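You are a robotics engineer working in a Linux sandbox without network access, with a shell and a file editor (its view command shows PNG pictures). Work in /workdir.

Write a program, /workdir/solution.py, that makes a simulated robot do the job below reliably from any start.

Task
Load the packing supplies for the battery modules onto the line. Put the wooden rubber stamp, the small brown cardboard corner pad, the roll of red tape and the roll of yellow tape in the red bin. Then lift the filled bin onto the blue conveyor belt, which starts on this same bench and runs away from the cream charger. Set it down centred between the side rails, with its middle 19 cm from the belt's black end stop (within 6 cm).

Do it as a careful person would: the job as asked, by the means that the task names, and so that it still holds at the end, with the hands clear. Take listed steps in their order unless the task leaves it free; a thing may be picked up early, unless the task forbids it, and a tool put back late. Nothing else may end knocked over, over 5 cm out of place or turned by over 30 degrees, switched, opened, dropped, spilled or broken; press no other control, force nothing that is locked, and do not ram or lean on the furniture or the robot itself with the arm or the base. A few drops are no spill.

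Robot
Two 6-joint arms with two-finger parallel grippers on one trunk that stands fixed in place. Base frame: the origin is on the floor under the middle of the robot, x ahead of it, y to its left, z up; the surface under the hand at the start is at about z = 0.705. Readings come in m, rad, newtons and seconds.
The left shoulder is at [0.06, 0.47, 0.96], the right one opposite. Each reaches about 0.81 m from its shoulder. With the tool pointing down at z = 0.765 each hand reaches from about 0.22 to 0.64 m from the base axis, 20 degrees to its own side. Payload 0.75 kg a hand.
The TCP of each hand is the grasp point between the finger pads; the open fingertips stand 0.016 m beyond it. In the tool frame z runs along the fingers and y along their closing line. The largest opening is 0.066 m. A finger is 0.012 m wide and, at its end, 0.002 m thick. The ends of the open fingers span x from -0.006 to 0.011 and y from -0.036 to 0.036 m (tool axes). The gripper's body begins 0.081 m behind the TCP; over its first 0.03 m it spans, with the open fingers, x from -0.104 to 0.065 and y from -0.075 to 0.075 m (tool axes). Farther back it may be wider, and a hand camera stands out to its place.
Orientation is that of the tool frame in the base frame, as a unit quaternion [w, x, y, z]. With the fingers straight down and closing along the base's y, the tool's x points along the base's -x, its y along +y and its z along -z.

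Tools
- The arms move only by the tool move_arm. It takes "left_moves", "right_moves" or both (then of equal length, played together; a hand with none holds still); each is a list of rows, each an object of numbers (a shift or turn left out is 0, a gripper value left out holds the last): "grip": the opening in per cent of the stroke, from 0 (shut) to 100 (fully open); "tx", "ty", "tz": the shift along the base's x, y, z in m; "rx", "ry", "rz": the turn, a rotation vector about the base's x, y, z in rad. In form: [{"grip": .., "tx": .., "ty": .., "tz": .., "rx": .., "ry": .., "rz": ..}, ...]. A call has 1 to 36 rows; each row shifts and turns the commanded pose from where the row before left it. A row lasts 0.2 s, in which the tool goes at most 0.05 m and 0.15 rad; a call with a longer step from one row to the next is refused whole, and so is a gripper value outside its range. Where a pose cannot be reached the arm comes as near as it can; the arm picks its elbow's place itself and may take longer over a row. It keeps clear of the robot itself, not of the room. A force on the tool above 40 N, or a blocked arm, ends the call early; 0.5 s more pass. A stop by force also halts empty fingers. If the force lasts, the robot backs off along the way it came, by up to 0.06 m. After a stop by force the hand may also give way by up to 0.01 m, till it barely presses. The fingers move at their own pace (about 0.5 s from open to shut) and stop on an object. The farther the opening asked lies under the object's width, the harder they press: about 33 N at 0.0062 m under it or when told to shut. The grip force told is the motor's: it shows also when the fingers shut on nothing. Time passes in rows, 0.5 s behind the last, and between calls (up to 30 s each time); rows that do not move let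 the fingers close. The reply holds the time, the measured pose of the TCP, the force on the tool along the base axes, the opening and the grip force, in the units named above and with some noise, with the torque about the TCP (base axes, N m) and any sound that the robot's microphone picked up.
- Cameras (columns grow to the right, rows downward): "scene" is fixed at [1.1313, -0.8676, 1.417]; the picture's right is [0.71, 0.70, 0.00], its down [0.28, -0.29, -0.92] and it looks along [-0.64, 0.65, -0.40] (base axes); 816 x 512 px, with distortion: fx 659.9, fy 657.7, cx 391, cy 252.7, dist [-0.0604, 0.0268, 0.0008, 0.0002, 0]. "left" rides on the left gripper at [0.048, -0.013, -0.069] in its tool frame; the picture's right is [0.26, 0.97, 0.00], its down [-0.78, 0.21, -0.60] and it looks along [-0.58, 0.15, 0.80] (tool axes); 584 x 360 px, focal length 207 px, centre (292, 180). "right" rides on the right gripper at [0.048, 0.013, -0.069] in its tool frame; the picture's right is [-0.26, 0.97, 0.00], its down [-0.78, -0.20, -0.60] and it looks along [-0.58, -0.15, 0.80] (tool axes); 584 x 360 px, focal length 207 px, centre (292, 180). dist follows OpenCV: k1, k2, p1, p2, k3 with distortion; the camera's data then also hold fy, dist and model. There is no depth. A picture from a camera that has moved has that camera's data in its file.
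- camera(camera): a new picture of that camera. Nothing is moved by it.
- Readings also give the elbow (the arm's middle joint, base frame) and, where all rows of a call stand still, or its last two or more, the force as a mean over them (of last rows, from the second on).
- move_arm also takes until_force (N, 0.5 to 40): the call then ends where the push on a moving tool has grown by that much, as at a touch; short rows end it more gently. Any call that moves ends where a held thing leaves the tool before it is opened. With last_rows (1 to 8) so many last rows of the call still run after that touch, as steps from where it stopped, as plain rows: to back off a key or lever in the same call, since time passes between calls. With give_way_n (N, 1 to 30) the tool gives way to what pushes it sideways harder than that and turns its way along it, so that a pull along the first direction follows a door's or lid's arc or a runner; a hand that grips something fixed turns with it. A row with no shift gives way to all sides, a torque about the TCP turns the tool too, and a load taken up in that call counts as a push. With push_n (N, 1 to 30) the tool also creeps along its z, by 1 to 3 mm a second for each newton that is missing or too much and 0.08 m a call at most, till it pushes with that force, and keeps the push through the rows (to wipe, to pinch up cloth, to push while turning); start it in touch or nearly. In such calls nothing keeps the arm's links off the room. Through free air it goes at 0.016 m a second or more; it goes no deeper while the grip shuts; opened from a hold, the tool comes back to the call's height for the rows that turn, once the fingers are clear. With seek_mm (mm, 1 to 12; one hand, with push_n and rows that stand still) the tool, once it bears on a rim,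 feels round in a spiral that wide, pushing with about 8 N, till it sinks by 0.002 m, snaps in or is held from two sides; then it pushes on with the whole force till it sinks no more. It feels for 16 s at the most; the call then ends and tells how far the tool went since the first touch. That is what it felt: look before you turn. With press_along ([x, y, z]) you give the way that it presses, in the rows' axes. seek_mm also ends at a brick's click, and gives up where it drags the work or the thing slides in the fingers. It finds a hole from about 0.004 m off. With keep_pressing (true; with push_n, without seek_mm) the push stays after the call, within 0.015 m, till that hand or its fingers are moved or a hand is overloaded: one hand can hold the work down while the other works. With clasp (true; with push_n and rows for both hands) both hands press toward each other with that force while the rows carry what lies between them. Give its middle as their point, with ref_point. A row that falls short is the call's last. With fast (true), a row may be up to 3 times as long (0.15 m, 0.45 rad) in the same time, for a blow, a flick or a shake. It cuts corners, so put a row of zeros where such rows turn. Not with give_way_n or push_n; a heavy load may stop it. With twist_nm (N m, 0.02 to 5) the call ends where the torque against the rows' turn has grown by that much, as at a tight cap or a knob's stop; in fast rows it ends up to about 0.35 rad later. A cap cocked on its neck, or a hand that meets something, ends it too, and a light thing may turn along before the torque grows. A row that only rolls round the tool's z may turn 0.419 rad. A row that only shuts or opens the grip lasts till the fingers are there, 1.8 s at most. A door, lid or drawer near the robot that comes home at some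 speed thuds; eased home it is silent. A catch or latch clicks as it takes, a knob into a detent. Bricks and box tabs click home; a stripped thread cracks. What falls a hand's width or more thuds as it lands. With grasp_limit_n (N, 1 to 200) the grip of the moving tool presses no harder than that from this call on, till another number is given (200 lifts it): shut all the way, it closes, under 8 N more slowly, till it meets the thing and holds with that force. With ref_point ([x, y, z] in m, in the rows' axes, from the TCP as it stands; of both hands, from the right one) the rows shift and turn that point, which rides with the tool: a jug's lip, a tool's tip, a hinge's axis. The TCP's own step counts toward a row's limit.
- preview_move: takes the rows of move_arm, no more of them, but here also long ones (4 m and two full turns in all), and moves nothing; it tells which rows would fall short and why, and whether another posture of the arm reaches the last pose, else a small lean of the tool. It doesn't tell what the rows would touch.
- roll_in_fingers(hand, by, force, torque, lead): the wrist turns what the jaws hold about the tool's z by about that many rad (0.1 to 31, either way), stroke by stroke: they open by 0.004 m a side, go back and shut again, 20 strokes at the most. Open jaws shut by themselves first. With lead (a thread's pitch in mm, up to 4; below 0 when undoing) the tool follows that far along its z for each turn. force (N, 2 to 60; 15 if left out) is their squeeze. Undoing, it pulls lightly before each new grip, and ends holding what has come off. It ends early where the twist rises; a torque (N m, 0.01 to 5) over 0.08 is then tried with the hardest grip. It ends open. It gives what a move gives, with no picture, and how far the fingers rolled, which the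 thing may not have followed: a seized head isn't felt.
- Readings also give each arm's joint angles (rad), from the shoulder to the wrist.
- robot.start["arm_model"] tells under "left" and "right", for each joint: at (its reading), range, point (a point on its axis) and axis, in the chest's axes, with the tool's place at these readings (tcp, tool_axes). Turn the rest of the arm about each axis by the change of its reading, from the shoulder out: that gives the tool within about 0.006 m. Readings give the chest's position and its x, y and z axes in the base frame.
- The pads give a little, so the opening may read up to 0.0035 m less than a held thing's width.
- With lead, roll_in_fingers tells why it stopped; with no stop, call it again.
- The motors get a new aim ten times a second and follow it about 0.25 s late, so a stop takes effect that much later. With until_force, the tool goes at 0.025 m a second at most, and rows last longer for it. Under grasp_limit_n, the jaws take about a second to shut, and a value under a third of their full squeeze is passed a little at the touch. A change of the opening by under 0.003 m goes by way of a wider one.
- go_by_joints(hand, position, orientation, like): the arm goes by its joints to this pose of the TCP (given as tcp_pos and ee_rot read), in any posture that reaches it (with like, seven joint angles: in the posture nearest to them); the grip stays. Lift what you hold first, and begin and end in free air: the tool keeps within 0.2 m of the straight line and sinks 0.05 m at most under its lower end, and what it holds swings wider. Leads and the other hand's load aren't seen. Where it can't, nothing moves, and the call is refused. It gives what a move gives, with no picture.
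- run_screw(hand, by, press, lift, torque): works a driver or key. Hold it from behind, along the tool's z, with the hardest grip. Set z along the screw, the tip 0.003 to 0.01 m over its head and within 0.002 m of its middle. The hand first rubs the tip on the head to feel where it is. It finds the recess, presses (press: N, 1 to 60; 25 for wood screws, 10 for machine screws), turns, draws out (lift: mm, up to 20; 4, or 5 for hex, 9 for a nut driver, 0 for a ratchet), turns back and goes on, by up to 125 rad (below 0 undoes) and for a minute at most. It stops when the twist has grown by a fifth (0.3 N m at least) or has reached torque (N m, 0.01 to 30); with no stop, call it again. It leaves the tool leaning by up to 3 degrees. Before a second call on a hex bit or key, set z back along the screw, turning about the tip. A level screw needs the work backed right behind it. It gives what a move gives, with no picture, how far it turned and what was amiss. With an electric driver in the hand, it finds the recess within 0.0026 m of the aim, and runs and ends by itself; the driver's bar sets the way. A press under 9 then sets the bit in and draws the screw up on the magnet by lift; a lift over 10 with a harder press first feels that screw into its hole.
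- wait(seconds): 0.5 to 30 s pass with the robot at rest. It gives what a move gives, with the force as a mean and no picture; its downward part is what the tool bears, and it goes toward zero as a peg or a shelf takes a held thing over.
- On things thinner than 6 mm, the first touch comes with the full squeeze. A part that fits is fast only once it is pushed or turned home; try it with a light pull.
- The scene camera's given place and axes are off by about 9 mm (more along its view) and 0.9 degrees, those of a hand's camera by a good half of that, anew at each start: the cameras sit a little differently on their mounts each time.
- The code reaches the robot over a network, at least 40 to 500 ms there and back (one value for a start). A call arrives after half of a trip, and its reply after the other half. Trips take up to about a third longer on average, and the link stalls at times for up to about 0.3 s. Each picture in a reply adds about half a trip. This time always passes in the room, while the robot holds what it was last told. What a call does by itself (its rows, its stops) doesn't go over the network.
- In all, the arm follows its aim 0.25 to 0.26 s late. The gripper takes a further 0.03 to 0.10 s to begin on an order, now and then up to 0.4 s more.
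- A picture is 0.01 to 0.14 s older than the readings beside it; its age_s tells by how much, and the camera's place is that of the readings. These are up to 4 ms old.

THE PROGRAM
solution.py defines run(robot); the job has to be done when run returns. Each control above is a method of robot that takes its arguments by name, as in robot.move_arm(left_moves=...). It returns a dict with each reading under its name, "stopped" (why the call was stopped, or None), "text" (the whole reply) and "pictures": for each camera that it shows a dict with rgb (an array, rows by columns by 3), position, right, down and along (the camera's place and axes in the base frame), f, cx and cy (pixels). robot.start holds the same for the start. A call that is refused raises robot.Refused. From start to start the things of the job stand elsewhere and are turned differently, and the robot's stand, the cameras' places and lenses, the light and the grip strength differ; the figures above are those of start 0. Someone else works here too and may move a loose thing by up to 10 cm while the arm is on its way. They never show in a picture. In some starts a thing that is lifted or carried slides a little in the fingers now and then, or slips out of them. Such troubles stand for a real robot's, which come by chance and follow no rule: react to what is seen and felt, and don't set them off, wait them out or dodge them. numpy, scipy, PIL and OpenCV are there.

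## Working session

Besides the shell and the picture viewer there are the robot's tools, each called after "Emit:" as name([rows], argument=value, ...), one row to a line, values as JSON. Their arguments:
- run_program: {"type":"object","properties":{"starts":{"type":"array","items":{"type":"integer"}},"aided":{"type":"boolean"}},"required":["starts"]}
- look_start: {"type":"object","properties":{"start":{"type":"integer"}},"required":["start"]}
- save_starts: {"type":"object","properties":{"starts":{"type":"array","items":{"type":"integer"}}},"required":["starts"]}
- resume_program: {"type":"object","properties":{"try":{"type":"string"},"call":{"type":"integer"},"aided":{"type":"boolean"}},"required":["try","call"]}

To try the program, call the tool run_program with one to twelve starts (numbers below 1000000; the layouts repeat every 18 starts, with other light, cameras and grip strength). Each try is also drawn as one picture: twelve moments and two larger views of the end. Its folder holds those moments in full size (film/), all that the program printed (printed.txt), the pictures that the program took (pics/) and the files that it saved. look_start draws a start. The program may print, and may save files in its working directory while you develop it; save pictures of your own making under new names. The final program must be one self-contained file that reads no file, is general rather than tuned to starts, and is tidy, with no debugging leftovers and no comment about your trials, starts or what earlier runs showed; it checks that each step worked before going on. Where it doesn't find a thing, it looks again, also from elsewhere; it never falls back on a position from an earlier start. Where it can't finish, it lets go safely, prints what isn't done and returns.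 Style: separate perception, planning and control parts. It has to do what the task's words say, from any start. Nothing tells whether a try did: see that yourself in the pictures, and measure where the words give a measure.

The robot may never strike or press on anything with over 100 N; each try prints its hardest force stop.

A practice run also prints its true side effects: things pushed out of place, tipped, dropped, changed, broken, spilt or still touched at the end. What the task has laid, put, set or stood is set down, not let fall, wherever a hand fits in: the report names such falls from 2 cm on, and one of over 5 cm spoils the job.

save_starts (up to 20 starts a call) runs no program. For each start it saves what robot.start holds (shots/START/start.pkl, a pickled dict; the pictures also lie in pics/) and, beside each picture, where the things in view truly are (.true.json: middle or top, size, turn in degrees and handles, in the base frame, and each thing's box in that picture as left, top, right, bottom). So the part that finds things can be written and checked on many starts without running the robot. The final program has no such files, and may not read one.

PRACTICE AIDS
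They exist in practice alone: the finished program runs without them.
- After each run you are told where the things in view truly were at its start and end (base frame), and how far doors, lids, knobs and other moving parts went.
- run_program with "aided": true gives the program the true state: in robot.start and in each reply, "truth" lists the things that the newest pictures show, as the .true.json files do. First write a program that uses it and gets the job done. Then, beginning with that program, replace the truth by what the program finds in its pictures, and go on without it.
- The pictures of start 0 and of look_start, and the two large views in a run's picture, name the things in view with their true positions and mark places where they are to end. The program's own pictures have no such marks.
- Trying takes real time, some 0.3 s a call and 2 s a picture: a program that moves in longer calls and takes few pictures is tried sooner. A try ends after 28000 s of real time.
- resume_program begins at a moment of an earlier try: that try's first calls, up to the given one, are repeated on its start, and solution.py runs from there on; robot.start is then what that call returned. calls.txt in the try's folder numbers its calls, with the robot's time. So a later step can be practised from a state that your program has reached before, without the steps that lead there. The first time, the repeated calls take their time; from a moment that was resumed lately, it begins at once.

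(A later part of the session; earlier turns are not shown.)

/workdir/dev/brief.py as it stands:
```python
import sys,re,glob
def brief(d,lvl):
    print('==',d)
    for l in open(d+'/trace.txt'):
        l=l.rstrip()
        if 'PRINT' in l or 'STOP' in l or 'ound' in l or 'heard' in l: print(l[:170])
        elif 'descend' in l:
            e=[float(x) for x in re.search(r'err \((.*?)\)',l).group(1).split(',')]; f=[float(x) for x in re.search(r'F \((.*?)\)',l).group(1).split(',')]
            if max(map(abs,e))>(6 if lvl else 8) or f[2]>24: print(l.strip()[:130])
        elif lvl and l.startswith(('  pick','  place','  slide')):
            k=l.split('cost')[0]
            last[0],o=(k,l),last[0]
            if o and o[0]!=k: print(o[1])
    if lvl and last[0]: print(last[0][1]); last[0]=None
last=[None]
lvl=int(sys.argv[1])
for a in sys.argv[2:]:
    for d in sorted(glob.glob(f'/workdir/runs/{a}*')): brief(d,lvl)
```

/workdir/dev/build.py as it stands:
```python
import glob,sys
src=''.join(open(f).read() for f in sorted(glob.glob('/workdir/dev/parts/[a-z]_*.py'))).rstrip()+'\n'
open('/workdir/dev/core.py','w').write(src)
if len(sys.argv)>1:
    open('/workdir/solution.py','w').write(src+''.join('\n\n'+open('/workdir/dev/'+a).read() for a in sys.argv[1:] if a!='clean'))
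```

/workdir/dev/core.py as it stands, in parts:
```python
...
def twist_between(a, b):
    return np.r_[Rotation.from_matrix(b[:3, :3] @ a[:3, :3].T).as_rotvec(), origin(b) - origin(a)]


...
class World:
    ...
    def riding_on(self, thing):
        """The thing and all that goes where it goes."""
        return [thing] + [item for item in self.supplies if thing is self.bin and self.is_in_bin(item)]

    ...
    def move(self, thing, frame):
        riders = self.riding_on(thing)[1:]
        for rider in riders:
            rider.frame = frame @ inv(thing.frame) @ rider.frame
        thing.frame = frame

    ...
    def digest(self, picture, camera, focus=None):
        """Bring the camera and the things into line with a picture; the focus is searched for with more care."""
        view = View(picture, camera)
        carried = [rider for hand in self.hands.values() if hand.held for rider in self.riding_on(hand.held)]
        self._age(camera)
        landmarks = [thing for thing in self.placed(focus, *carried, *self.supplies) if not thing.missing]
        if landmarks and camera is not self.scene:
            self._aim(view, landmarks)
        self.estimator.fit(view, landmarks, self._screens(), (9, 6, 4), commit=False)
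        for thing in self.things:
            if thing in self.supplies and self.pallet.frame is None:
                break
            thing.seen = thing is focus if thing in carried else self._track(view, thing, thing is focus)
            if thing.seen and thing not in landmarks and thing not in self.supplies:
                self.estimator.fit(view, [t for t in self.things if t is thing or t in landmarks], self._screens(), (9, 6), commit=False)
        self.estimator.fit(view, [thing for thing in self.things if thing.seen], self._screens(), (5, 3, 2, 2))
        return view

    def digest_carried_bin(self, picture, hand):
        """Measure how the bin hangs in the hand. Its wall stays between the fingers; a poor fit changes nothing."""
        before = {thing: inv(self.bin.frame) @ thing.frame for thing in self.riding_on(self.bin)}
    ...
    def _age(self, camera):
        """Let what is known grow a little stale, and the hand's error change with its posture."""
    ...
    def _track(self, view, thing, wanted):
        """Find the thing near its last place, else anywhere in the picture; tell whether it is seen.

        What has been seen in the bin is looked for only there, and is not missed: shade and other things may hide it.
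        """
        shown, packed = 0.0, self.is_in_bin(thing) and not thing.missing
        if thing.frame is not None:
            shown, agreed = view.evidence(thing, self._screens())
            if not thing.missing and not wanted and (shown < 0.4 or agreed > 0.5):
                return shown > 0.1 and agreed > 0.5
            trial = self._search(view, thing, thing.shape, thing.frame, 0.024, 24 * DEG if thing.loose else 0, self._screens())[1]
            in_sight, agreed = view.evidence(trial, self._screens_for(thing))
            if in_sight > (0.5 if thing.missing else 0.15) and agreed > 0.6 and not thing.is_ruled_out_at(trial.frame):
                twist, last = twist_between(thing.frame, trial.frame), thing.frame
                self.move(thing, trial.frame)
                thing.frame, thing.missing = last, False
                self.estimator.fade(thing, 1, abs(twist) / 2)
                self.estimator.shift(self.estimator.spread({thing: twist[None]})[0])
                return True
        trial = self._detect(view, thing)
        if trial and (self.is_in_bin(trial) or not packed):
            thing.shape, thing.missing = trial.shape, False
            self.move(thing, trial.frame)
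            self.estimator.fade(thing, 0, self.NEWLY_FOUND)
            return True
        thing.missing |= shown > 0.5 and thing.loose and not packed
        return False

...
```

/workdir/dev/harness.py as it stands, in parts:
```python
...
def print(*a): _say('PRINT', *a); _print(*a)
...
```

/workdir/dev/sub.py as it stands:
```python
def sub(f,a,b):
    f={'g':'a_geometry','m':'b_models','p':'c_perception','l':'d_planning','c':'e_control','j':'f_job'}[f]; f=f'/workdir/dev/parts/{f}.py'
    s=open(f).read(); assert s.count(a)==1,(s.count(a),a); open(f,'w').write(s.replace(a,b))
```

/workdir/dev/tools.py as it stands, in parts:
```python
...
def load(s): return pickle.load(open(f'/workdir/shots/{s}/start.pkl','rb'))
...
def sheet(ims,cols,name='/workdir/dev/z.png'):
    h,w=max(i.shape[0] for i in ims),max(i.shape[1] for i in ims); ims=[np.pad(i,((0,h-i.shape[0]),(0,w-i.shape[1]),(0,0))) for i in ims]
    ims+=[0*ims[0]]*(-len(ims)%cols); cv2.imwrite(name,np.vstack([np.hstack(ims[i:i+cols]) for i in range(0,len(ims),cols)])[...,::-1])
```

```bash
cd /workdir/runs; sed -n '/plan_bin_grip/,/pick rubber/p' 010_start9/trace.txt | head -42 | cut -c1-150; cat 010_start9/calls.txt | sed -n 18,42p | cut -c1-150; ls 010_start9/pics | head -40 | tr '\n' ' '
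```

```text
  plan_bin_grip 1s ('left', '4.6')
   [17] travel left (0.324,0.0784,0.98,-90.8,5.06,-7.02) err (0.1,-1.0,0.8) (0.1,-0.3,-0.1) F (-8,15,-5)
   [18] grip left 0.050 -> 0.0499 0 N
   [19] look left red bin: bin(9,-7,-1;-1) pal(2,-5,-2;-1) cha(-1,-11,1;-1) red(0,-7,0;0)
  plan_bin_grip 1s ('left', '4.3')
   [20] approach left (0.33,0.0747,0.925,-91.2,5.07,-7.04) err (1.1,1.3,-0.7) (0.1,0.1,-0.1) F (2,-3,6)
   [21] look left red bin: bin(10,-9,-1;-1) cha(-1,-11,1;-1)
   [22] approach left (0.33,0.0733,0.912,-91.2,5.07,-7.05) err (0.5,-0.1,0.5) (-0.0,0.1,0.2) F (3,-2,6)
   [23] approach left (0.33,0.0733,0.855,-91.2,5.07,-7.05) err (-0.4,0.1,-0.4) (0.1,-0.2,-0.4) F (3,-2,5)
   [23] descend left (0.33,0.0733,0.855,-91.2,5.07,-7.05) err (-0.4,0.1,-0.4) (0.1,-0.2,-0.4) F (3,-2,5)
   [24] grip left 0.000 -> 0.0031 29 N
   [26] look scene red bin: bin(3,-8,4;-1) pal(3,-6,-2;-1) con(9,-10,2;-1) cha(-0,-12,1;-1) sta(1,-7,0;-0) pad(1,-9,-1;-1) red(0,-7,-0;0) yel(2,-7,-0;
      bin in hand tilt (-0.1,-0.7) z 0.787 grip (80,-1,81)
   [28] look scene red bin: bin(2,-10,7;-0) pal(2,-6,-2;-1) con(9,-11,2;-1) cha(-1,-12,1;-1) sta(1,-7,0;0) pad(0,-9,-1;-1) red(-0,-7,0;0) yel(1,-7,-0;
      bin in hand tilt (-0.5,-0.3) z 0.777 grip (79,-1,104)
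   [30] look scene red bin: bin(5,-5,3;-1) pal(3,-7,-2;-1) con(10,-11,2;-1) cha(-0,-13,1;-1) sta(1,-7,0;0) pad(1,-9,-1;-1) red(-0,-8,0;0) yel(2,-8,-0;
      bin in hand tilt (-0.7,0.1) z 0.789 grip (80,8,108)
   [32] look scene red bin: bin(4,-9,5;-1) pal(3,-7,-2;-1) con(10,-12,2;-1) cha(-0,-13,2;-1) sta(1,-8,0;-0) pad(1,-9,-1;-1) red(0,-8,0;0) yel(2,-8,-0;
      bin in hand tilt (0.9,1.9) z 0.787 grip (80,9,111)
   [34] look scene red bin: bin(5,-11,4;-1) pal(3,-6,-2;-1) con(11,-11,2;-1) cha(-0,-13,2;-1) sta(1,-8,0;-0) pad(1,-9,-1;-1) red(0,-8,0;0) yel(2,-8,-0
      bin in hand tilt (-0.1,1.7) z 0.792 grip (80,10,111)
   [35] look left : pal(3,-7,-2;-1) yel(2,-8,-0;-0)
   [36] approach left (0.429,0.0706,0.899,-1.01,8.2,-7) err (-1.1,-0.3,0.5) (-0.4,-0.2,0.2) F (-16,19,-7)
   [37] look scene red bin: bin(3,-10,5;0) pal(3,-7,-2;-1) con(10,-12,3;-1) cha(-0,-13,2;-1) sta(1,-8,0;-0) pad(1,-10,-1;-1) red(0,-9,0;0) yel(2,-8,-0
      bin in hand tilt (-0.0,0.0) z 0.787 grip (80,6,113)
   [38] approach left (0.425,0.0691,0.897,-0.613,7.88,-7.07) err (0.4,0.4,-1.1) (0.1,0.1,-0.0) F (2,-2,2)
   [39] approach left (0.425,0.0691,0.88,-0.613,7.88,-7.07) err (-0.5,-3.3,6.5) (-0.2,-0.5,-0.6) F (11,-14,13)
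   [40] descend left (0.425,0.0691,0.88,-0.613,7.88,-7.07) err (0.1,-2.3,5.7) (-0.7,-0.5,-0.0) F (6,-14,15)
   [41] grip left 0.050 -> 0.0502 0 N
   [43] look scene red bin: bin(6,-2,-2;-1) pal(3,-7,-2;-1) con(10,-12,3;-1) cha(0,-13,2;-1) sta(1,-8,0;-0) pad(1,-10,-1;-1) red(0,-9,0;0) yel(2,-8,-0
   [44] look left red bin: bin(8,9,-2;-0) pal(3,-7,-2;-1) yel(2,-7,-0;-0)
  pick rubber stamp left cost 3.4 gap 40 (3,2,63)
  plan_bin_grip 2s ('left', '10.1')
   [197] travel left (0.425,0.235,0.98,-1.71,-5.27,0.143) err (-2.5,-1.6,-2.8) (-0.1,-0.0,-0.4) F (14,-8,0)
   [198] grip left 0.050 -> 0.0499 0 N
   [199] look left red bin: bin(8,-5,-1;-1) pal(7,-7,-2;-0) con(12,-12,3;-1) pad(11,-7,-2;-1) yel(9,-7,-0;-0)
  plan_bin_grip 2s ('left', '9.2')
   [200] approach left (0.426,0.231,0.925,-2.35,-5.24,0.142) err (0.7,-2.6,1.6) (-0.2,-0.5,-0.5) F (2,-2,6)
   [201] look left red bin: bin(9,-6,-1;-1) con(12,-12,3;-1) pad(13,-7,-2;-1) red(13,-5,1;0) yel(11,-6,0;-0)
   [204] approach left (0.427,0.23,0.912,-2.35,-5.22,0.127) err (-0.5,-0.5,0.4) (-0.0,-0.1,-0.3) F (-0,1,-8)
   [205] approach left (0.427,0.23,0.855,-2.35,-5.22,0.127) err (0.4,0.4,1.7) (-0.1,0.1,0.1) F (4,-2,7)
   [205] descend left (0.427,0.23,0.855,-2.35,-5.22,0.127) err (0.4,0.4,1.7) (-0.1,0.1,0.1) F (4,-2,7)
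18 57.7 s move_arm
19 57.8 s camera
20 62.0 s move_arm
21 62.2 s camera
22 63.9 s move_arm
23 66.1 s move_arm
24 67.0 s move_arm
25 68.2 s move_arm
26 68.3 s camera
27 72.2 s move_arm
28 72.2 s camera
29 75.4 s move_arm
30 75.5 s camera
31 78.7 s move_arm
32 78.7 s camera
33 81.7 s move_arm
34 81.8 s camera
35 82.4 s camera
36 83.5 s move_arm
37 83.6 s camera
38 84.9 s move_arm
39 85.9 s move_arm
40 86.7 s move_arm
41 87.8 s move_arm
42 90.2 s move_arm
000_left.json 000_left.png 000_right.json 000_right.png 000_scene.json 000_scene.png 002_left.json 002_left.png 005_left.json 005_left.png 008_left.json 008_left.png 010_right.json 010_right.png 013_right.json 013_right.png 015_right.json 015_right.png 018_right.json 018_right.png 020_scene.json 020_scene.png 024_left.json 024_left.png 027_left.json 027_left.png 033_scene.json 033_scene.png 035_scene.json 035_scene.png 037_scene.json 037_scene.png 039_scene.json 039_scene.png 041_scene.json 041_scene.png 042_left.json 042_left.png 044_scene.json 044_scene.png 
```

```bash
cd /workdir/dev; export OMP_NUM_THREADS=1; python - <<'E'
import pickle,cv2,numpy as np
from tools import sheet,parse
log=pickle.load(open('../runs/010_start9/log.pkl','rb'))
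ims=[]
for i in range(23,45):
    n,k,r=log[i]
    T=[t for t in r.get('truth',[]) if 'bin' in t['name'] and 'centre' in t]
    print(i,n,r['left_tcp_pos'],r['left_width'],r['left_ft_force'],[(t['centre'],t['foot_top_z'],t['yaw']) for t in T])
    if i in (26,28,32,37): 
        im=r['pictures']['scene']['rgb']; b=T[0]['box'] if 'box' in T[0] else None
        ims.append((im,T[0]))
print(ims[0][1])
sheet([cv2.resize(im[110:390,250:600],None,fx=1.8,fy=1.8) for im,_ in ims],2)
E
```

```text
23 move_arm [0.3228, 0.0845, 0.8554] 0.0499 [3.4, -2.1, 5.4] [([0.4, 0.08, 0.831], [0.771, 0.891], -180.0)]
24 move_arm [0.3225, 0.0847, 0.8541] 0.0031 [1.6, -0.8, 7.4] [([0.403, 0.08, 0.831], [0.771, 0.892], 180.0)]
25 move_arm [0.3209, 0.0853, 0.8677] 0.0031 [-0.4, 0.0, -13.4] [([0.402, 0.08, 0.844], [0.783, 0.906], 180.0)]Traceback (most recent call last):
  File "<stdin>", line 8, in <module>
KeyError: 'left_tcp_pos'
```

View /workdir/dev/z.png

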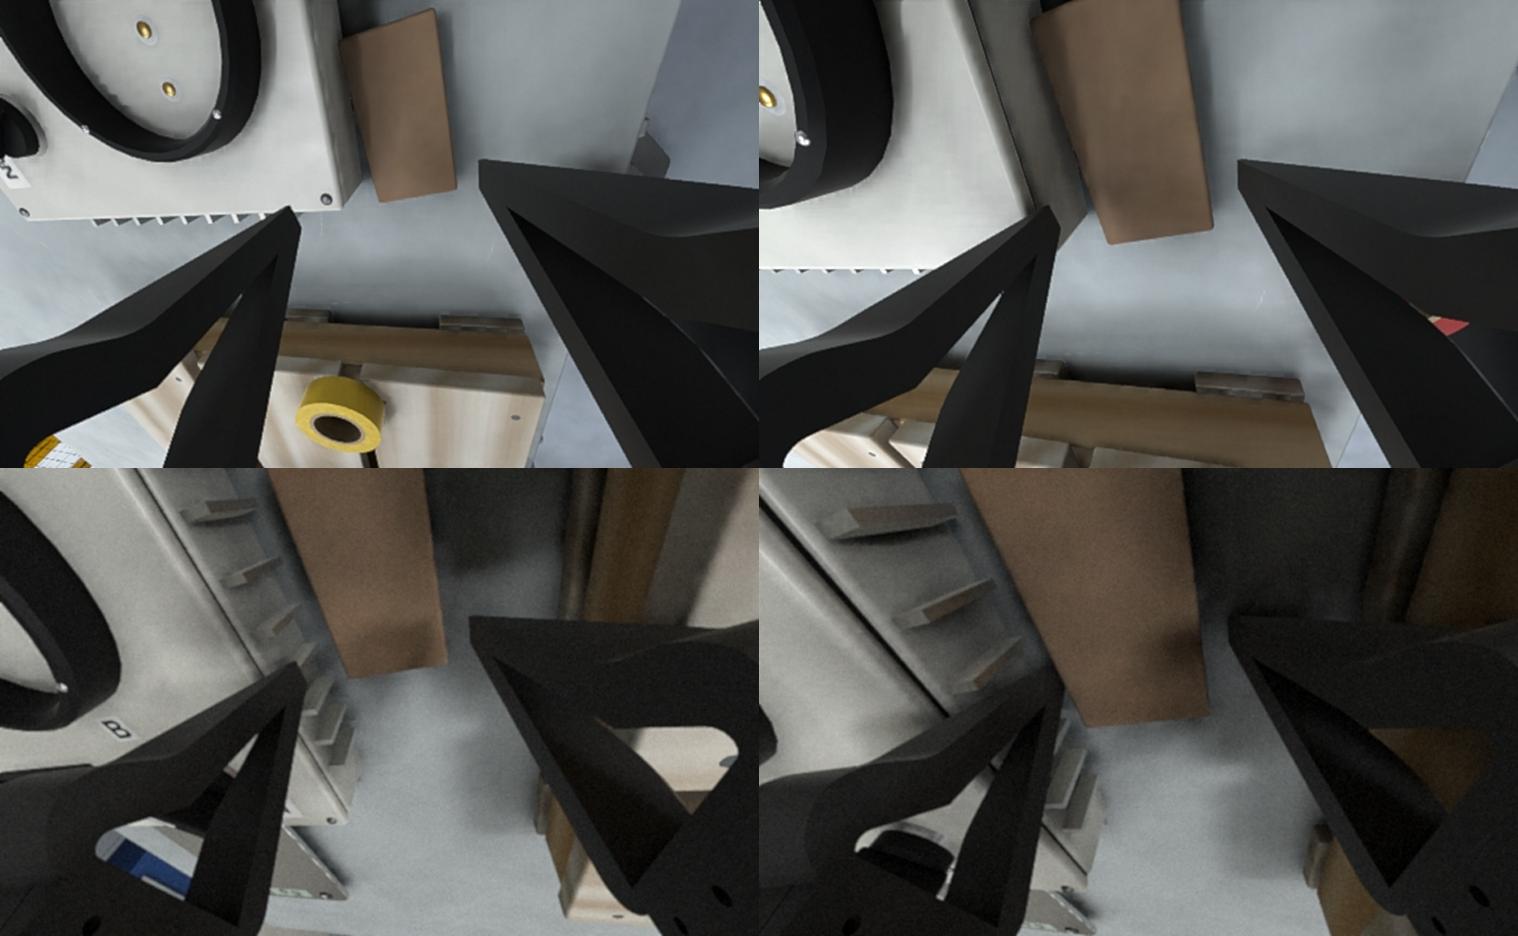

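```bash
cd /workdir/dev; export OMP_NUM_THREADS=1; python - <<'E'
import pickle,cv2,numpy as np
from tools import sheet,parse
log=pickle.load(open('../runs/010_start9/log.pkl','rb'))
ims=[]
for i in range(23,45):
    n,k,r=log[i]
    T=[t for t in r.get('truth',[]) if 'bin' in t['name'] and 'centre' in t]
    if n=='move_arm': print(i,r['left_tcp_pos'],r['left_width'],r['left_gripper_force'],r['left_ft_force'],[(t['centre'],t['foot_top_z'],t['yaw']) for t in T])
    if i in (26,28,32,37): ims.append(r['pictures']['scene']['rgb'])
sheet([im[60:400,200:640] for im in ims],2)
E
```

```text
23 [0.3228, 0.0845, 0.8554] 0.0499 0.1 [3.4, -2.1, 5.4] [([0.4, 0.08, 0.831], [0.771, 0.891], -180.0)]
24 [0.3225, 0.0847, 0.8541] 0.0031 29.3 [1.6, -0.8, 7.4] [([0.403, 0.08, 0.831], [0.771, 0.892], 180.0)]
25 [0.3209, 0.0853, 0.8677] 0.0031 29.2 [-0.4, 0.0, -13.4] [([0.402, 0.08, 0.844], [0.783, 0.906], 180.0)]
27 [0.2759, 0.0802, 0.8799] 0.0029 29.0 [-7.7, 15.0, -3.7] [([0.355, 0.092, 0.833], [0.77, 0.895], -169.0)]
29 [0.3121, 0.069, 0.8969] 0.0029 29.0 [-10.5, 14.7, -4.9] [([0.373, 0.115, 0.849], [0.786, 0.912], -142.0)]
31 [0.3667, 0.0645, 0.9017] 0.0034 29.2 [-12.8, 17.7, -5.9] [([0.395, 0.133, 0.849], [0.788, 0.91], -115.0)]
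33 [0.4196, 0.0797, 0.9062] 0.0036 29.4 [-17.1, 20.0, -6.2] [([0.414, 0.155, 0.851], [0.788, 0.913], -90.0)]
36 [0.4228, 0.0816, 0.8975] 0.0036 29.1 [-15.6, 18.8, -6.8] [([0.419, 0.158, 0.845], [0.782, 0.908], -91.0)]
38 [0.4202, 0.0807, 0.8932] 0.0036 28.5 [2.5, -2.2, 1.9] [([0.416, 0.157, 0.841], [0.778, 0.904], -91.0)]
39 [0.4197, 0.0774, 0.8841] 0.0034 29.0 [11.1, -14.3, 13.1] [([0.415, 0.155, 0.834], [0.771, 0.897], -91.0)]
40 [0.4198, 0.0779, 0.8841] 0.0034 28.9 [5.7, -13.6, 15.1] [([0.415, 0.155, 0.834], [0.771, 0.897], -91.0)]
41 [0.4219, 0.0849, 0.8737] 0.0502 0.0 [2.5, -1.8, 4.4] [([0.415, 0.156, 0.831], [0.771, 0.891], -91.0)]
42 [0.4226, 0.0828, 0.9643] 0.0502 0.1 [0.1, 0.9, -6.6] [([0.415, 0.156, 0.831], [0.771, 0.891], -91.0)]
```

View /workdir/dev/z.png

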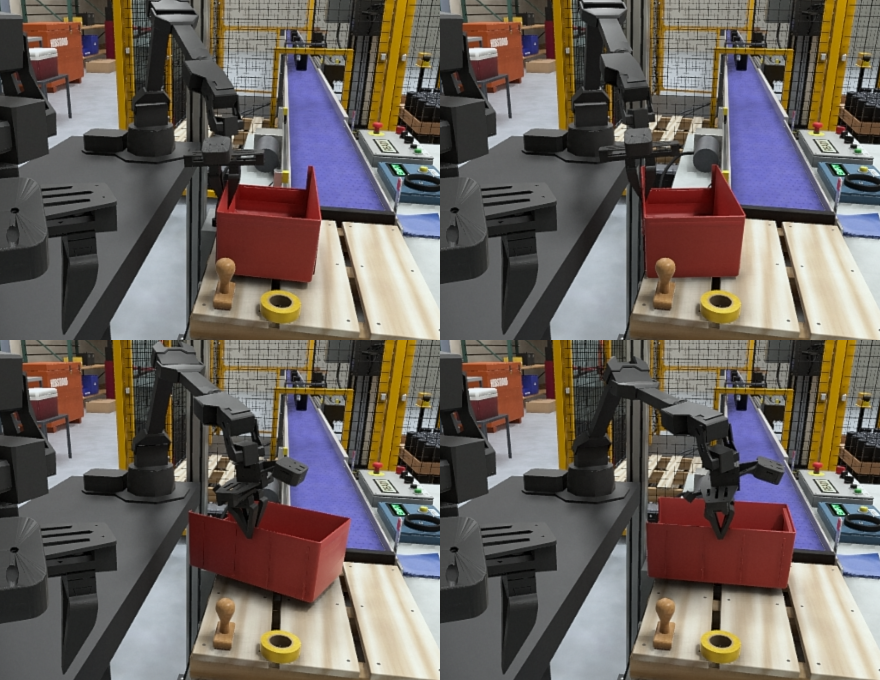

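```bash
cd /workdir/dev; export OMP_NUM_THREADS=1; python - <<'E'
from sub import sub
sub('p','''        self._age(camera)
        landmarks =''','''        packed = {item: inv(self.bin.frame) @ item.frame for item in self.riding_on(self.bin)[1:]}
        self._age(camera)
        landmarks =''')
sub('p','''                break
            thing.seen = thing is focus''','''                break
            if thing in packed:
                thing.frame = self.bin.frame @ packed[thing]
            thing.seen = thing is focus''')
sub('p','''(5, 3, 2, 2))
        return view''','''(5, 3, 2, 2))
        for item, place in packed.items():
            if not item.seen:
                item.frame = self.bin.frame @ place
        return view''')
sub('p','''                twist, last = twist_between(thing.frame, trial.frame), thing.frame
                self.move(thing, trial.frame)
                thing.frame, thing.missing = last, False
''','''                twist, thing.missing = twist_between(thing.frame, trial.frame), False
''')
sub('p','''            thing.shape, thing.missing = trial.shape, False
            self.move(thing, trial.frame)
''','''            thing.shape, thing.frame, thing.missing = trial.shape, trial.frame, False
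''')
E
python build.py harness.py
```

```text
(no output)
```

Emit:
run_program(starts=[4,6,7,10,12,13,14,16,17], aided=true)

```text
start 4: the program ran to its end; ended at 541 s after 232 calls; force stops 0; side effects: none; picture: runs/011_start4/film.png
truly, at the start (base frame, m): rubber stamp middle [0.362, 0.006, 0.81], turned -64.0 degrees; reject bin top [0.544, 0.097, 0.775], turned -20.0 degrees; insulating tape middle [0.453, -0.13, 0.78], turned 90.0 degrees; insulating tape middle [0.302, -0.314, 0.714], turned -58.0 degrees; cardboard corner pad middle [0.449, -0.217, 0.714], turned 31.0 degrees; reject bin middle [0.544, 0.097, 0.831], turned -20.0 degrees; small wooden pallet middle [0.513, 0.04, 0.738], turned 90.0 degrees
truly, at the end (base frame, m): rubber stamp middle [0.529, 0.389, 0.803], turned -149.0 degrees; reject bin top [0.503, 0.461, 0.764], turned 0.0 degrees; insulating tape middle [0.538, 0.462, 0.773], turned 75.0 degrees; insulating tape middle [0.472, 0.416, 0.773], turned 151.0 degrees; cardboard corner pad middle [0.504, 0.523, 0.773], turned -150.0 degrees; reject bin middle [0.503, 0.461, 0.82], turned 0.0 degrees; conveyor loading spot top [0.515, 0.47, 0.76], turned 90.0 degrees
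truly, parts that move: charger switch turns from -45 (shut) to 45 (open) degrees: -45 at the start, -45 to -45 on the way, -45 at the end; sprung contact pin slides from 0 (shut) to 3 (open) mm: -0 at the start, -0 to -0 on the way, -0 at the end
calls 233 real 1049 s cpu 150

start 6: the program ran to its end; ended at 479 s after 216 calls; force stops 0; side effects: none; picture: runs/011_start6/film.png
truly, at the start (base frame, m): rubber stamp middle [0.382, -0.102, 0.81], turned -69.0 degrees; reject bin top [0.441, 0.099, 0.775], turned 105.0 degrees; insulating tape middle [0.466, -0.13, 0.78], turned 90.0 degrees; insulating tape middle [0.303, -0.236, 0.714], turned -134.0 degrees; cardboard corner pad middle [0.57, -0.236, 0.714], turned -23.0 degrees; reject bin middle [0.441, 0.099, 0.831], turned 105.0 degrees; conveyor loading spot top [0.465, 0.47, 0.76], turned 90.0 degrees; charger switch middle [0.525, -0.34, 0.769], turned to -45.0 degrees (shut -45.0, open 45.0); small wooden pallet middle [0.526, 0.04, 0.738], turned 90.0 degrees
truly, at the end (base frame, m): rubber stamp middle [0.485, 0.395, 0.803], turned -47.0 degrees; reject bin top [0.462, 0.467, 0.764], turned 180.0 degrees; insulating tape middle [0.502, 0.461, 0.773], turned 137.0 degrees; insulating tape middle [0.426, 0.385, 0.773], turned -175.0 degrees; cardboard corner pad middle [0.475, 0.529, 0.773], turned -150.0 degrees; reject bin middle [0.462, 0.467, 0.82], turned 180.0 degrees; conveyor loading spot top [0.465, 0.47, 0.76], turned 90.0 degrees; charger switch middle [0.525, -0.34, 0.769], turned to -45.0 degrees (shut -45.0, open 45.0); rag middle [0.68, 0.39, 0.708], its own corners [[0.743, 0.327, 0.706], [0.744, 0.332, 0.708], [0.74, 0.332, 0.709], [0.737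, 0.328, 0.711]], 27% lying open
truly, parts that move: charger switch turns from -45 (shut) to 45 (open) degrees: -45 at the start, -45 to -45 on the way, -45 at the end; kitchen scale tare button slides from 0 (shut) to 2 (open) mm: -0 at the start, -0 to -0 on the way, -0 at the end
calls 217 real 961 s cpu 140

start 7: the program ran to its end; ended at 578 s after 260 calls; force stops 0; side effects: none; picture: runs/011_start7/film.png
truly, at the start (base frame, m): rubber stamp middle [0.33, -0.128, 0.81], turned 15.0 degrees; reject bin top [0.413, 0.076, 0.775], turned -118.0 degrees; insulating tape middle [0.431, -0.13, 0.78], turned 90.0 degrees; insulating tape middle [0.308, -0.343, 0.714], turned 40.0 degrees; cardboard corner pad middle [0.423, -0.218, 0.714], turned -169.0 degrees; reject bin middle [0.413, 0.076, 0.831], turned -118.0 degrees; conveyor loading spot top [0.515, 0.47, 0.76], turned 90.0 degrees; small wooden pallet middle [0.491, 0.04, 0.738], turned 90.0 degrees
truly, at the end (base frame, m): rubber stamp middle [0.559, 0.372, 0.803], turned 59.0 degrees; reject bin top [0.522, 0.455, 0.764], turned 0.0 degrees; insulating tape middle [0.549, 0.443, 0.773], turned 139.0 degrees; insulating tape middle [0.488, 0.384, 0.773], turned -28.0 degrees; cardboard corner pad middle [0.534, 0.515, 0.773], turned -135.0 degrees; reject bin middle [0.522, 0.455, 0.82], turned 0.0 degrees; conveyor loading spot top [0.515, 0.47, 0.76], turned 90.0 degrees; sprung contact pin middle [0.465, -0.37, 0.754], slid to -0.0 (shut 0.0, open 0.003); charger switch middle [0.575, -0.34, 0.769], turned to -45.0 degrees (shut -45.0, open 45.0)
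truly, parts that move: charger switch turns from -45 (shut) to 45 (open) degrees: -45 at the start, -45 to -45 on the way, -45 at the end; sprung contact pin slides from 0 (shut) to 3 (open) mm: -0 at the start, -0 to -0 on the way, -0 at the end
Setback: the red bin has moved.
calls 261 real 1224 s cpu 193

start 10: the program ran to its end; ended at 615 s after 231 calls; force stops 0; side effects: none; picture: runs/011_start10/film.png
truly, at the start (base frame, m): rubber stamp middle [0.371, -0.123, 0.81], turned -119.0 degrees; reject bin top [0.438, 0.067, 0.775], turned 108.0 degrees; insulating tape middle [0.461, -0.13, 0.78], turned 90.0 degrees; insulating tape middle [0.347, -0.263, 0.714], turned -27.0 degrees; cardboard corner pad middle [0.542, -0.228, 0.714], turned 17.0 degrees; reject bin middle [0.438, 0.067, 0.831], turned 108.0 degrees; conveyor loading spot top [0.565, 0.47, 0.76], turned 90.0 degrees; small wooden pallet middle [0.521, 0.04, 0.738], turned 90.0 degrees
truly, at the end (base frame, m): rubber stamp middle [0.605, 0.39, 0.803], turned -90.0 degrees; insulating tape middle [0.606, 0.468, 0.773], turned 134.0 degrees; cardboard corner pad middle [0.581, 0.526, 0.773], turned -151.0 degrees; reject bin middle [0.568, 0.464, 0.82], turned 180.0 degrees
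truly, parts that move: charger switch turns from -45 (shut) to 45 (open) degrees: -45 at the start, -45 to -45 on the way, -45 at the end; sprung contact pin slides from 0 (shut) to 3 (open) mm: -0 at the start, -0 to -0 on the way, -0 at the end
Setback: the rubber stamp lies in another way.
Setback: the rubber stamp is not where it was.
calls 232 real 1158 s cpu 160

start 12: the program ran to its end; ended at 525 s after 242 calls; force stops 0; side effects: none; picture: runs/011_start12/film.png
truly, at the start (base frame, m): rubber stamp middle [0.388, -0.113, 0.81], turned 31.0 degrees; reject bin top [0.493, 0.121, 0.775], turned -73.0 degrees; insulating tape middle [0.471, -0.13, 0.78], turned 90.0 degrees; insulating tape middle [0.286, -0.237, 0.714], turned -47.0 degrees; cardboard corner pad middle [0.555, -0.229, 0.714], turned -16.0 degrees; reject bin middle [0.493, 0.121, 0.831], turned -73.0 degrees; conveyor loading spot top [0.515, 0.47, 0.76], turned 90.0 degrees; small wooden pallet middle [0.531, 0.04, 0.738], turned 90.0 degrees
truly, at the end (base frame, m): rubber stamp middle [0.56, 0.375, 0.803], turned 60.0 degrees; reject bin top [0.523, 0.462, 0.764], turned 0.0 degrees; insulating tape middle [0.559, 0.462, 0.773], turned 131.0 degrees; insulating tape middle [0.484, 0.393, 0.773], turned -162.0 degrees; cardboard corner pad middle [0.522, 0.525, 0.773], turned -150.0 degrees; reject bin middle [0.523, 0.462, 0.82], turned 0.0 degrees; conveyor loading spot top [0.515, 0.47, 0.76], turned 90.0 degrees
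truly, parts that move: charger switch turns from -45 (shut) to 45 (open) degrees: -45 at the start, -45 to -45 on the way, -45 at the end; sprung contact pin slides from 0 (shut) to 3 (open) mm: -0 at the start, -0 to -0 on the way, -0 at the end
Setback: the red bin is not where it was.
calls 243 real 1090 s cpu 155

start 13: the program ran to its end; ended at 512 s after 238 calls; force stops 0; side effects: none; picture: runs/011_start13/film.png
truly, at the start (base frame, m): rubber stamp middle [0.404, -0.083, 0.81], turned 81.0 degrees; reject bin top [0.519, 0.152, 0.775], turned -54.0 degrees; insulating tape middle [0.516, -0.08, 0.78], turned 90.0 degrees; insulating tape middle [0.402, -0.22, 0.714], turned 94.0 degrees; cardboard corner pad middle [0.559, -0.171, 0.714], turned 98.0 degrees; reject bin middle [0.519, 0.152, 0.831], turned -54.0 degrees; conveyor loading spot top [0.615, 0.52, 0.76], turned 90.0 degrees; small wooden pallet middle [0.576, 0.09, 0.738], turned 90.0 degrees
truly, at the end (base frame, m): rubber stamp middle [0.655, 0.424, 0.803], turned 133.0 degrees; insulating tape middle [0.655, 0.502, 0.773], turned 165.0 degrees; insulating tape middle [0.575, 0.439, 0.773], turned 43.0 degrees; cardboard corner pad middle [0.627, 0.57, 0.773], turned -135.0 degrees; reject bin middle [0.616, 0.511, 0.82], turned 0.0 degrees
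truly, parts that move: charger switch turns from -45 (shut) to 45 (open) degrees: -45 at the start, -45 to -45 on the way, -45 at the end; sprung contact pin slides from 0 (shut) to 3 (open) mm: -0 at the start, -0 to -0 on the way, -0 at the end
calls 239 real 1018 s cpu 137

start 14: the program ran to its end; ended at 554 s after 237 calls; force stops 0; side effects: none; picture: runs/011_start14/film.png
truly, at the start (base frame, m): rubber stamp middle [0.307, -0.13, 0.81], turned -169.0 degrees; reject bin top [0.399, 0.042, 0.775], turned -85.0 degrees; insulating tape middle [0.389, -0.13, 0.78], turned 90.0 degrees; insulating tape middle [0.268, -0.339, 0.714], turned -50.0 degrees; cardboard corner pad middle [0.417, -0.233, 0.714], turned -161.0 degrees; reject bin middle [0.399, 0.042, 0.831], turned -85.0 degrees; conveyor loading spot top [0.465, 0.47, 0.76], turned 90.0 degrees; small wooden pallet middle [0.449, 0.04, 0.738], turned 90.0 degrees
truly, at the end (base frame, m): rubber stamp middle [0.508, 0.378, 0.803], turned -105.0 degrees; reject bin top [0.472, 0.464, 0.764], turned 0.0 degrees; insulating tape middle [0.504, 0.449, 0.773], turned 139.0 degrees; insulating tape middle [0.443, 0.388, 0.773], turned -164.0 degrees; cardboard corner pad middle [0.485, 0.524, 0.773], turned 45.0 degrees; reject bin middle [0.472, 0.464, 0.82], turned 0.0 degrees; conveyor loading spot top [0.465, 0.47, 0.76], turned 90.0 degrees; charger switch middle [0.525, -0.34, 0.769], turned to -45.0 degrees (shut -45.0, open 45.0); rag middle [0.68, 0.39, 0.708], its own corners [[0.743, 0.326, 0.706], [0.744, 0.332, 0.708], [0.74, 0.332, 0.709], [0.737, 0.328, 0.711]], 27% lying open
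truly, parts that move: charger switch turns from -45 (shut) to 45 (open) degrees: -45 at the start, -45 to -45 on the way, -45 at the end; sprung contact pin slides from 0 (shut) to 3 (open) mm: -0 at the start, -0 to -0 on the way, -0 at the end
calls 238 real 1149 s cpu 201

start 16: the program ran to its end; ended at 975 s after 358 calls; force stops 0; side effects: none; picture: runs/011_start16/film.png
truly, at the start (base frame, m): rubber stamp middle [0.41, -0.136, 0.81], turned 26.0 degrees; reject bin top [0.473, 0.11, 0.775], turned -156.0 degrees; insulating tape middle [0.499, -0.13, 0.78], turned 90.0 degrees; insulating tape middle [0.437, -0.315, 0.714], turned 72.0 degrees; cardboard corner pad middle [0.428, -0.218, 0.714], turned -173.0 degrees; reject bin middle [0.473, 0.11, 0.831], turned -156.0 degrees; conveyor loading spot top [0.665, 0.47, 0.76], turned 90.0 degrees
truly, at the end (base frame, m): reject bin middle [0.477, 0.175, 0.855], turned -90.0 degrees; conveyor loading spot top [0.665, 0.47, 0.76], turned 90.0 degrees
truly, parts that move: sprung contact pin slides from 0 (shut) to 3 (open) mm: -0 at the start, -0 to -0 on the way, -0 at the end; charger switch turns from -45 (shut) to 45 (open) degrees: -45 at the start, -45 to -45 on the way, -45 at the end
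Setback: the red bin is not where it was.
Setback: the left arm was stopped in row 11 (left hand): the held thing left the tool; the commanded pose is now the measured one.
Setback: the red bin is not where it was.
Setback: the red bin is not where it was.
Setback: the red bin is not where it was.
Setback: the red bin is not where it was.
Not finished, as the red bin was not found: the filled bin is not in its place on the conveyor.
calls 359 real 1783 s cpu 350

start 17: the program ran to its end; ended at 532 s after 251 calls; force stops 0; side effects: none; picture: runs/011_start17/film.png
truly, at the start (base frame, m): rubber stamp middle [0.416, -0.127, 0.81], turned 16.0 degrees; reject bin top [0.482, 0.098, 0.775], turned 170.0 degrees; insulating tape middle [0.499, -0.13, 0.78], turned 90.0 degrees; insulating tape middle [0.325, -0.215, 0.714], turned 0.0 degrees; cardboard corner pad middle [0.608, -0.229, 0.714], turned 31.0 degrees; reject bin middle [0.482, 0.098, 0.831], turned 170.0 degrees; conveyor loading spot top [0.565, 0.47, 0.76], turned 90.0 degrees; small wooden pallet middle [0.559, 0.04, 0.738], turned 90.0 degrees
truly, at the end (base frame, m): rubber stamp middle [0.578, 0.364, 0.803], turned 15.0 degrees; insulating tape middle [0.6, 0.467, 0.773], turned 176.0 degrees; cardboard corner pad middle [0.569, 0.523, 0.773], turned -149.0 degrees; reject bin middle [0.568, 0.463, 0.82], turned -180.0 degrees; sprung contact pin middle [0.515, -0.37, 0.754], slid to -0.0 (shut 0.0, open 0.003)
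truly, parts that move: charger switch turns from -45 (shut) to 45 (open) degrees: -45 at the start, -45 to -45 on the way, -45 at the end; kitchen scale tare button slides from 0 (shut) to 2 (open) mm: -0 at the start, -0 to -0 on the way, -0 at the end; sprung contact pin slides from 0 (shut) to 3 (open) mm: -0 at the start, -0 to -0 on the way, -0 at the end
Setback: the yellow tape has moved.
calls 252 real 1074 s cpu 144
```

```bash
cd /workdir/dev; python brief.py 0 011_; sed -n '/pick yellow tape left/,$p' ../runs/011_start16/trace.txt | awk '/plan_bin_grip/{f=1} f' | head -75 | cut -c1-150
```

```text
== /workdir/runs/011_start10
PRINT Setback: the rubber stamp lies in another way.
PRINT Setback: the rubber stamp is not where it was.
[193] descend left (0.475,0.104,0.793,-120,7.79,-19.8) err (1.7,-2.0,8.1) (-0.6,-0.4,0.5) F (5,-4,14)
== /workdir/runs/011_start12
PRINT Setback: the red bin is not where it was.
== /workdir/runs/011_start13
== /workdir/runs/011_start14
[41] descend left (0.373,0.233,0.874,-0.247,-9.56,-7.36) err (0.7,-0.4,9.0) (-0.9,-1.2,0.3) F (4,-1,16)
== /workdir/runs/011_start16
PRINT Setback: the red bin is not where it was.
   [250] STOP time: 621.9 | left_tcp_pos: [0.4772, 0.2374, 0.9735] | left_ee_rot: [0.012, -0.005, 0.998, -0.058] | left_ft_force: [-5.3, 3.9, -3.5] | left_moment: [-0.25,
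PRINT Setback: the left arm was stopped in row 11 (left hand): the held thing left the tool; the commanded pose is now the measured one.
PRINT Setback: the red bin is not where it was.
PRINT Setback: the red bin is not where it was.
PRINT Setback: the red bin is not where it was.
PRINT Setback: the red bin is not where it was.
PRINT Not finished, as the red bin was not found: the filled bin is not in its place on the conveyor.
== /workdir/runs/011_start17
PRINT Setback: the yellow tape has moved.
== /workdir/runs/011_start4
== /workdir/runs/011_start6
[178] descend left (0.463,0.108,0.796,-120,7.5,-29.8) err (2.3,-3.3,8.1) (-0.5,-0.1,0.2) F (-17,12,9)
== /workdir/runs/011_start7
PRINT Setback: the red bin has moved.
  plan_bin_grip 2s ('left', '10.5')
   [236] travel left (0.477,0.236,0.98,0.117,-5.25,-0.0152) err (-2.3,0.9,0.1) (0.5,0.4,-0.3) F (18,-10,2)
   [237] grip left 0.050 -> 0.0505 0 N
   [238] look left red bin: bin(2,3,-0;0) con(-4,3,3;1) pad(8,0,-2;1) red(6,4,0;0) yel(4,2,-0;-0)
  plan_bin_grip 2s ('left', '9.9')
   [239] approach left (0.479,0.234,0.925,0.362,-5.21,-0.0152) err (1.2,2.5,2.2) (-0.2,-0.5,-0.2) F (2,-0,7)
   [240] look left red bin: bin(2,3,-0;0) con(-4,3,2;1) pad(9,-0,-2;1) yel(4,3,-0;-0)
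   [244] approach left (0.48,0.234,0.912,0.451,-5.2,-0.0211) err (-0.4,-1.7,1.9) (-0.3,0.2,-0.5) F (-2,2,-7)
   [245] approach left (0.48,0.234,0.855,0.451,-5.2,-0.0211) err (-0.7,-0.3,-3.9) (0.0,0.2,-0.2) F (3,-2,6)
   [246] descend left (0.48,0.234,0.855,0.451,-5.2,-0.0211) err (0.1,0.8,-1.1) (0.3,-0.1,0.4) F (-0,-1,-10)
   [247] grip left 0.000 -> 0.0030 26 N
   [249] look scene red bin: bin(-1,12,5;0) pal(-0,4,-1;1) con(-4,3,2;1) cha(9,3,0;0)
      bin in hand tilt (0.3,-3.5) z 0.776 grip (-80,3,85)
   [250] STOP time: 621.9 | left_tcp_pos: [0.4772, 0.2374, 0.9735] | left_ee_rot: [0.012, -0.005, 0.998, -0.058] | left_ft_force: [-5.3, 3.9, -3.5] | 
PRINT Setback: the left arm was stopped in row 11 (left hand): the held thing left the tool; the commanded pose is now the measured one.
   [251] grip left 0.050 -> 0.0496 0 N
   [253] look left red bin: bin? con(-3,3,3;1) pad(11,-8,-3;-3) yel(3,1,3;-0)
   [254] look scene red bin: bin(-6,25,1;1) pal(-0,3,-1;1) con(-3,2,2;1) cha(9,3,0;0)
  plan_bin_grip 2s ('left', '10.9')
   [255] travel left (0.469,0.28,0.981,1.31,-5.13,-0.0547) err (-2.5,-2.0,-2.2) (0.1,0.7,-0.1) F (17,-8,3)
   [256] grip left 0.050 -> 0.0496 0 N
   [257] look left red bin: con(-3,2,2;1) yel(4,-4,3;-0)
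PRINT Setback: the red bin is not where it was.
   [258] look scene red bin: bin(-7,27,1;1) pal(0,3,-1;1) con(-3,2,2;1) cha(9,3,0;0)
  plan_bin_grip 2s ('left', '10.8')
   [259] travel left (0.468,0.281,0.981,1.3,-5.11,-0.0135) err (0.1,0.4,-1.4) (0.2,-0.0,-0.3) F (18,-9,3)
   [260] grip left 0.050 -> 0.0496 0 N
   [261] look left red bin: con(-3,2,2;1) yel(4,-3,3;-0)
PRINT Setback: the red bin is not where it was.
   [262] look scene red bin: bin? pal(0,3,-1;1) con(-3,2,2;1) cha(10,3,0;0)
   [263] travel left (0.47,0.202,1,-33.2,0,0) err (2.3,-0.5,5.5) (-0.5,-0.2,0.2) F (-18,13,-6)
   [264] grip left 0.066 -> 0.0656 0 N
   [265] look left red bin: bin? con(-3,2,2;1) pad(7,4,-2;-3) yel(4,-0,3;-0)
   [266] travel left (0.511,0.215,0.999,-29.5,0,0) err (-0.3,1.3,-1.7) (0.1,-0.0,-0.1) F (-22,12,-8)
   [267] grip left 0.066 -> 0.0656 0 N
   [268] look left red bin: bin? con(-3,2,2;1) pad(5,4,-2;-3) yel(3,1,3;-0)
   [269] travel left (0.36,0.21,1,-40.9,0,0) err (0.4,-0.8,-2.9) (0.3,0.6,0.3) F (13,-11,4)
   [270] grip left 0.066 -> 0.0656 0 N
   [271] look left red bin: bin(7,-3,1;-1) pal(1,3,-1;1) con(-3,3,2;1) cha(9,3,0;0) sta(5,2,2;-3) pad(27,-14,-1;-6) yel(10,-1,4;-0)
  plan_bin_grip 2s ('left', '10.2')
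   [272] travel left (0.485,0.251,0.981,-1.03,-5,0.00211) err (-1.6,-0.6,4.8) (0.2,-0.4,-0.3) F (-16,7,-4)
   [273] grip left 0.050 -> 0.0496 0 N
   [274] look left red bin: con(-3,3,2;1) pad(17,-13,-1;-5) yel(8,-1,4;-0)
PRINT Setback: the red bin is not where it was.
   [275] look scene red bin: bin? pal(1,3,-1;1) con(-3,3,2;1) cha(9,3,0;0)
   [276] travel left (0.483,0.172,1,-35.1,0,0) err (-0.0,-0.7,-1.6) (-0.1,-0.0,-0.5) F (-19,16,-8)
   [277] grip left 0.066 -> 0.0656 0 N
   [278] look left red bin: bin? con(-3,3,2;1) pad(13,-3,-1;-3) yel(6,-1,4;-0)
   [279] travel left (0.511,0.215,0.999,-29.5,0,0) err (1.6,1.3,2.6) (0.3,-0.1,0.7) F (-23,13,-8)
   [280] grip left 0.066 -> 0.0656 0 N
   [281] look left red bin: bin? con(-3,3,2;1) pad(12,-6,-0;-3) yel(5,-1,4;-0)
   [282] travel left (0.36,0.21,1,-40.9,0,0) err (-2.9,-0.0,-5.7) (-0.1,0.5,-0.3) F (13,-11,3)
   [283] grip left 0.066 -> 0.0656 0 N
   [284] look left red bin: bin(7,-5,1;-1) pal(1,3,-1;1) con(-3,3,2;1) cha(9,3,-0;0) sta(4,2,2;-2) pad(25,-7,-0;-5) yel(7,-1,4;-0)
  plan_bin_grip 2s ('left', '10.1')
   [285] travel left (0.485,0.249,0.981,-0.93,-5,0.0109) err (1.4,-1.3,5.0) (0.2,-0.5,-0.1) F (-17,8,-6)
   [286] grip left 0.050 -> 0.0496 0 N
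   [287] look left red bin: con(-3,3,2;1) pad(15,-11,0;-4) yel(6,-0,4;-0)
PRINT Setback: the red bin is not where it was.
   [288] look scene red bin: bin? pal(1,3,-1;1) con(-3,3,2;1) cha(9,3,-0;0)
   [289] travel left (0.483,0.171,1,-35.3,0,0) err (0.5,0.8,-2.7) (-0.1,0.1,-0.2) F (-19,15,-8)
   [290] grip left 0.066 -> 0.0656 0 N
   [291] look left red bin: bin? con(-3,3,2;1) pad(16,-10,0;-3) yel(5,-0,4;-0)
   [292] travel left (0.511,0.215,0.999,-29.5,0,0) err (-2.1,0.3,-5.8) (0.3,0.4,0.4) F (-10,5,-5)
   [293] grip left 0.066 -> 0.0656 0 N
   [294] look left red bin: bin? con(-3,3,2;1) pad(12,-7,0;-3) yel(5,0,4;-0)
   [295] travel left (0.36,0.21,1,-40.9,0,0) err (1.0,0.5,5.6) (-0.3,-0.2,-0.1) F (14,-10,4)
   [296] grip left 0.066 -> 0.0656 0 N
   [297] look left red bin: bin? pal(7,-253,-0;0) con(-3,3,2;1) cha(9,3,0;0) sta(5,2,2;-2) pad(27,-11,0;-5) yel(6,0,4;-0)
   [298] travel left (0.423,0.0991,0.992,-45.6,0,0) err (0.5,-2.6,0.6) (-0.2,-0.4,0.3) F (-16,19,-8)
   [299] grip left 0.066 -> 0.0656 0 N
   [300] look left red bin: bin? pal(7,-253,-1;0) cha(9,3,0;0) sta(6,4,2;18) pad(19,5,0;-7) yel(6,1,5;-0)
   [301] travel left (0.339,0.0328,0.997,-57.4,0,0) err (-1.3,0.5,-0.8) (-0.1,0.0,-0.5) F (-11,20,-7)
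   [302] grip left 0.066 -> 0.0656 0 N
   [303] look left red bin: bin? pal(7,-253,-1;0) cha(9,2,0;0) sta(7,10,2;2) pad(22,9,0;-7) yel(6,1,4;-0)
```

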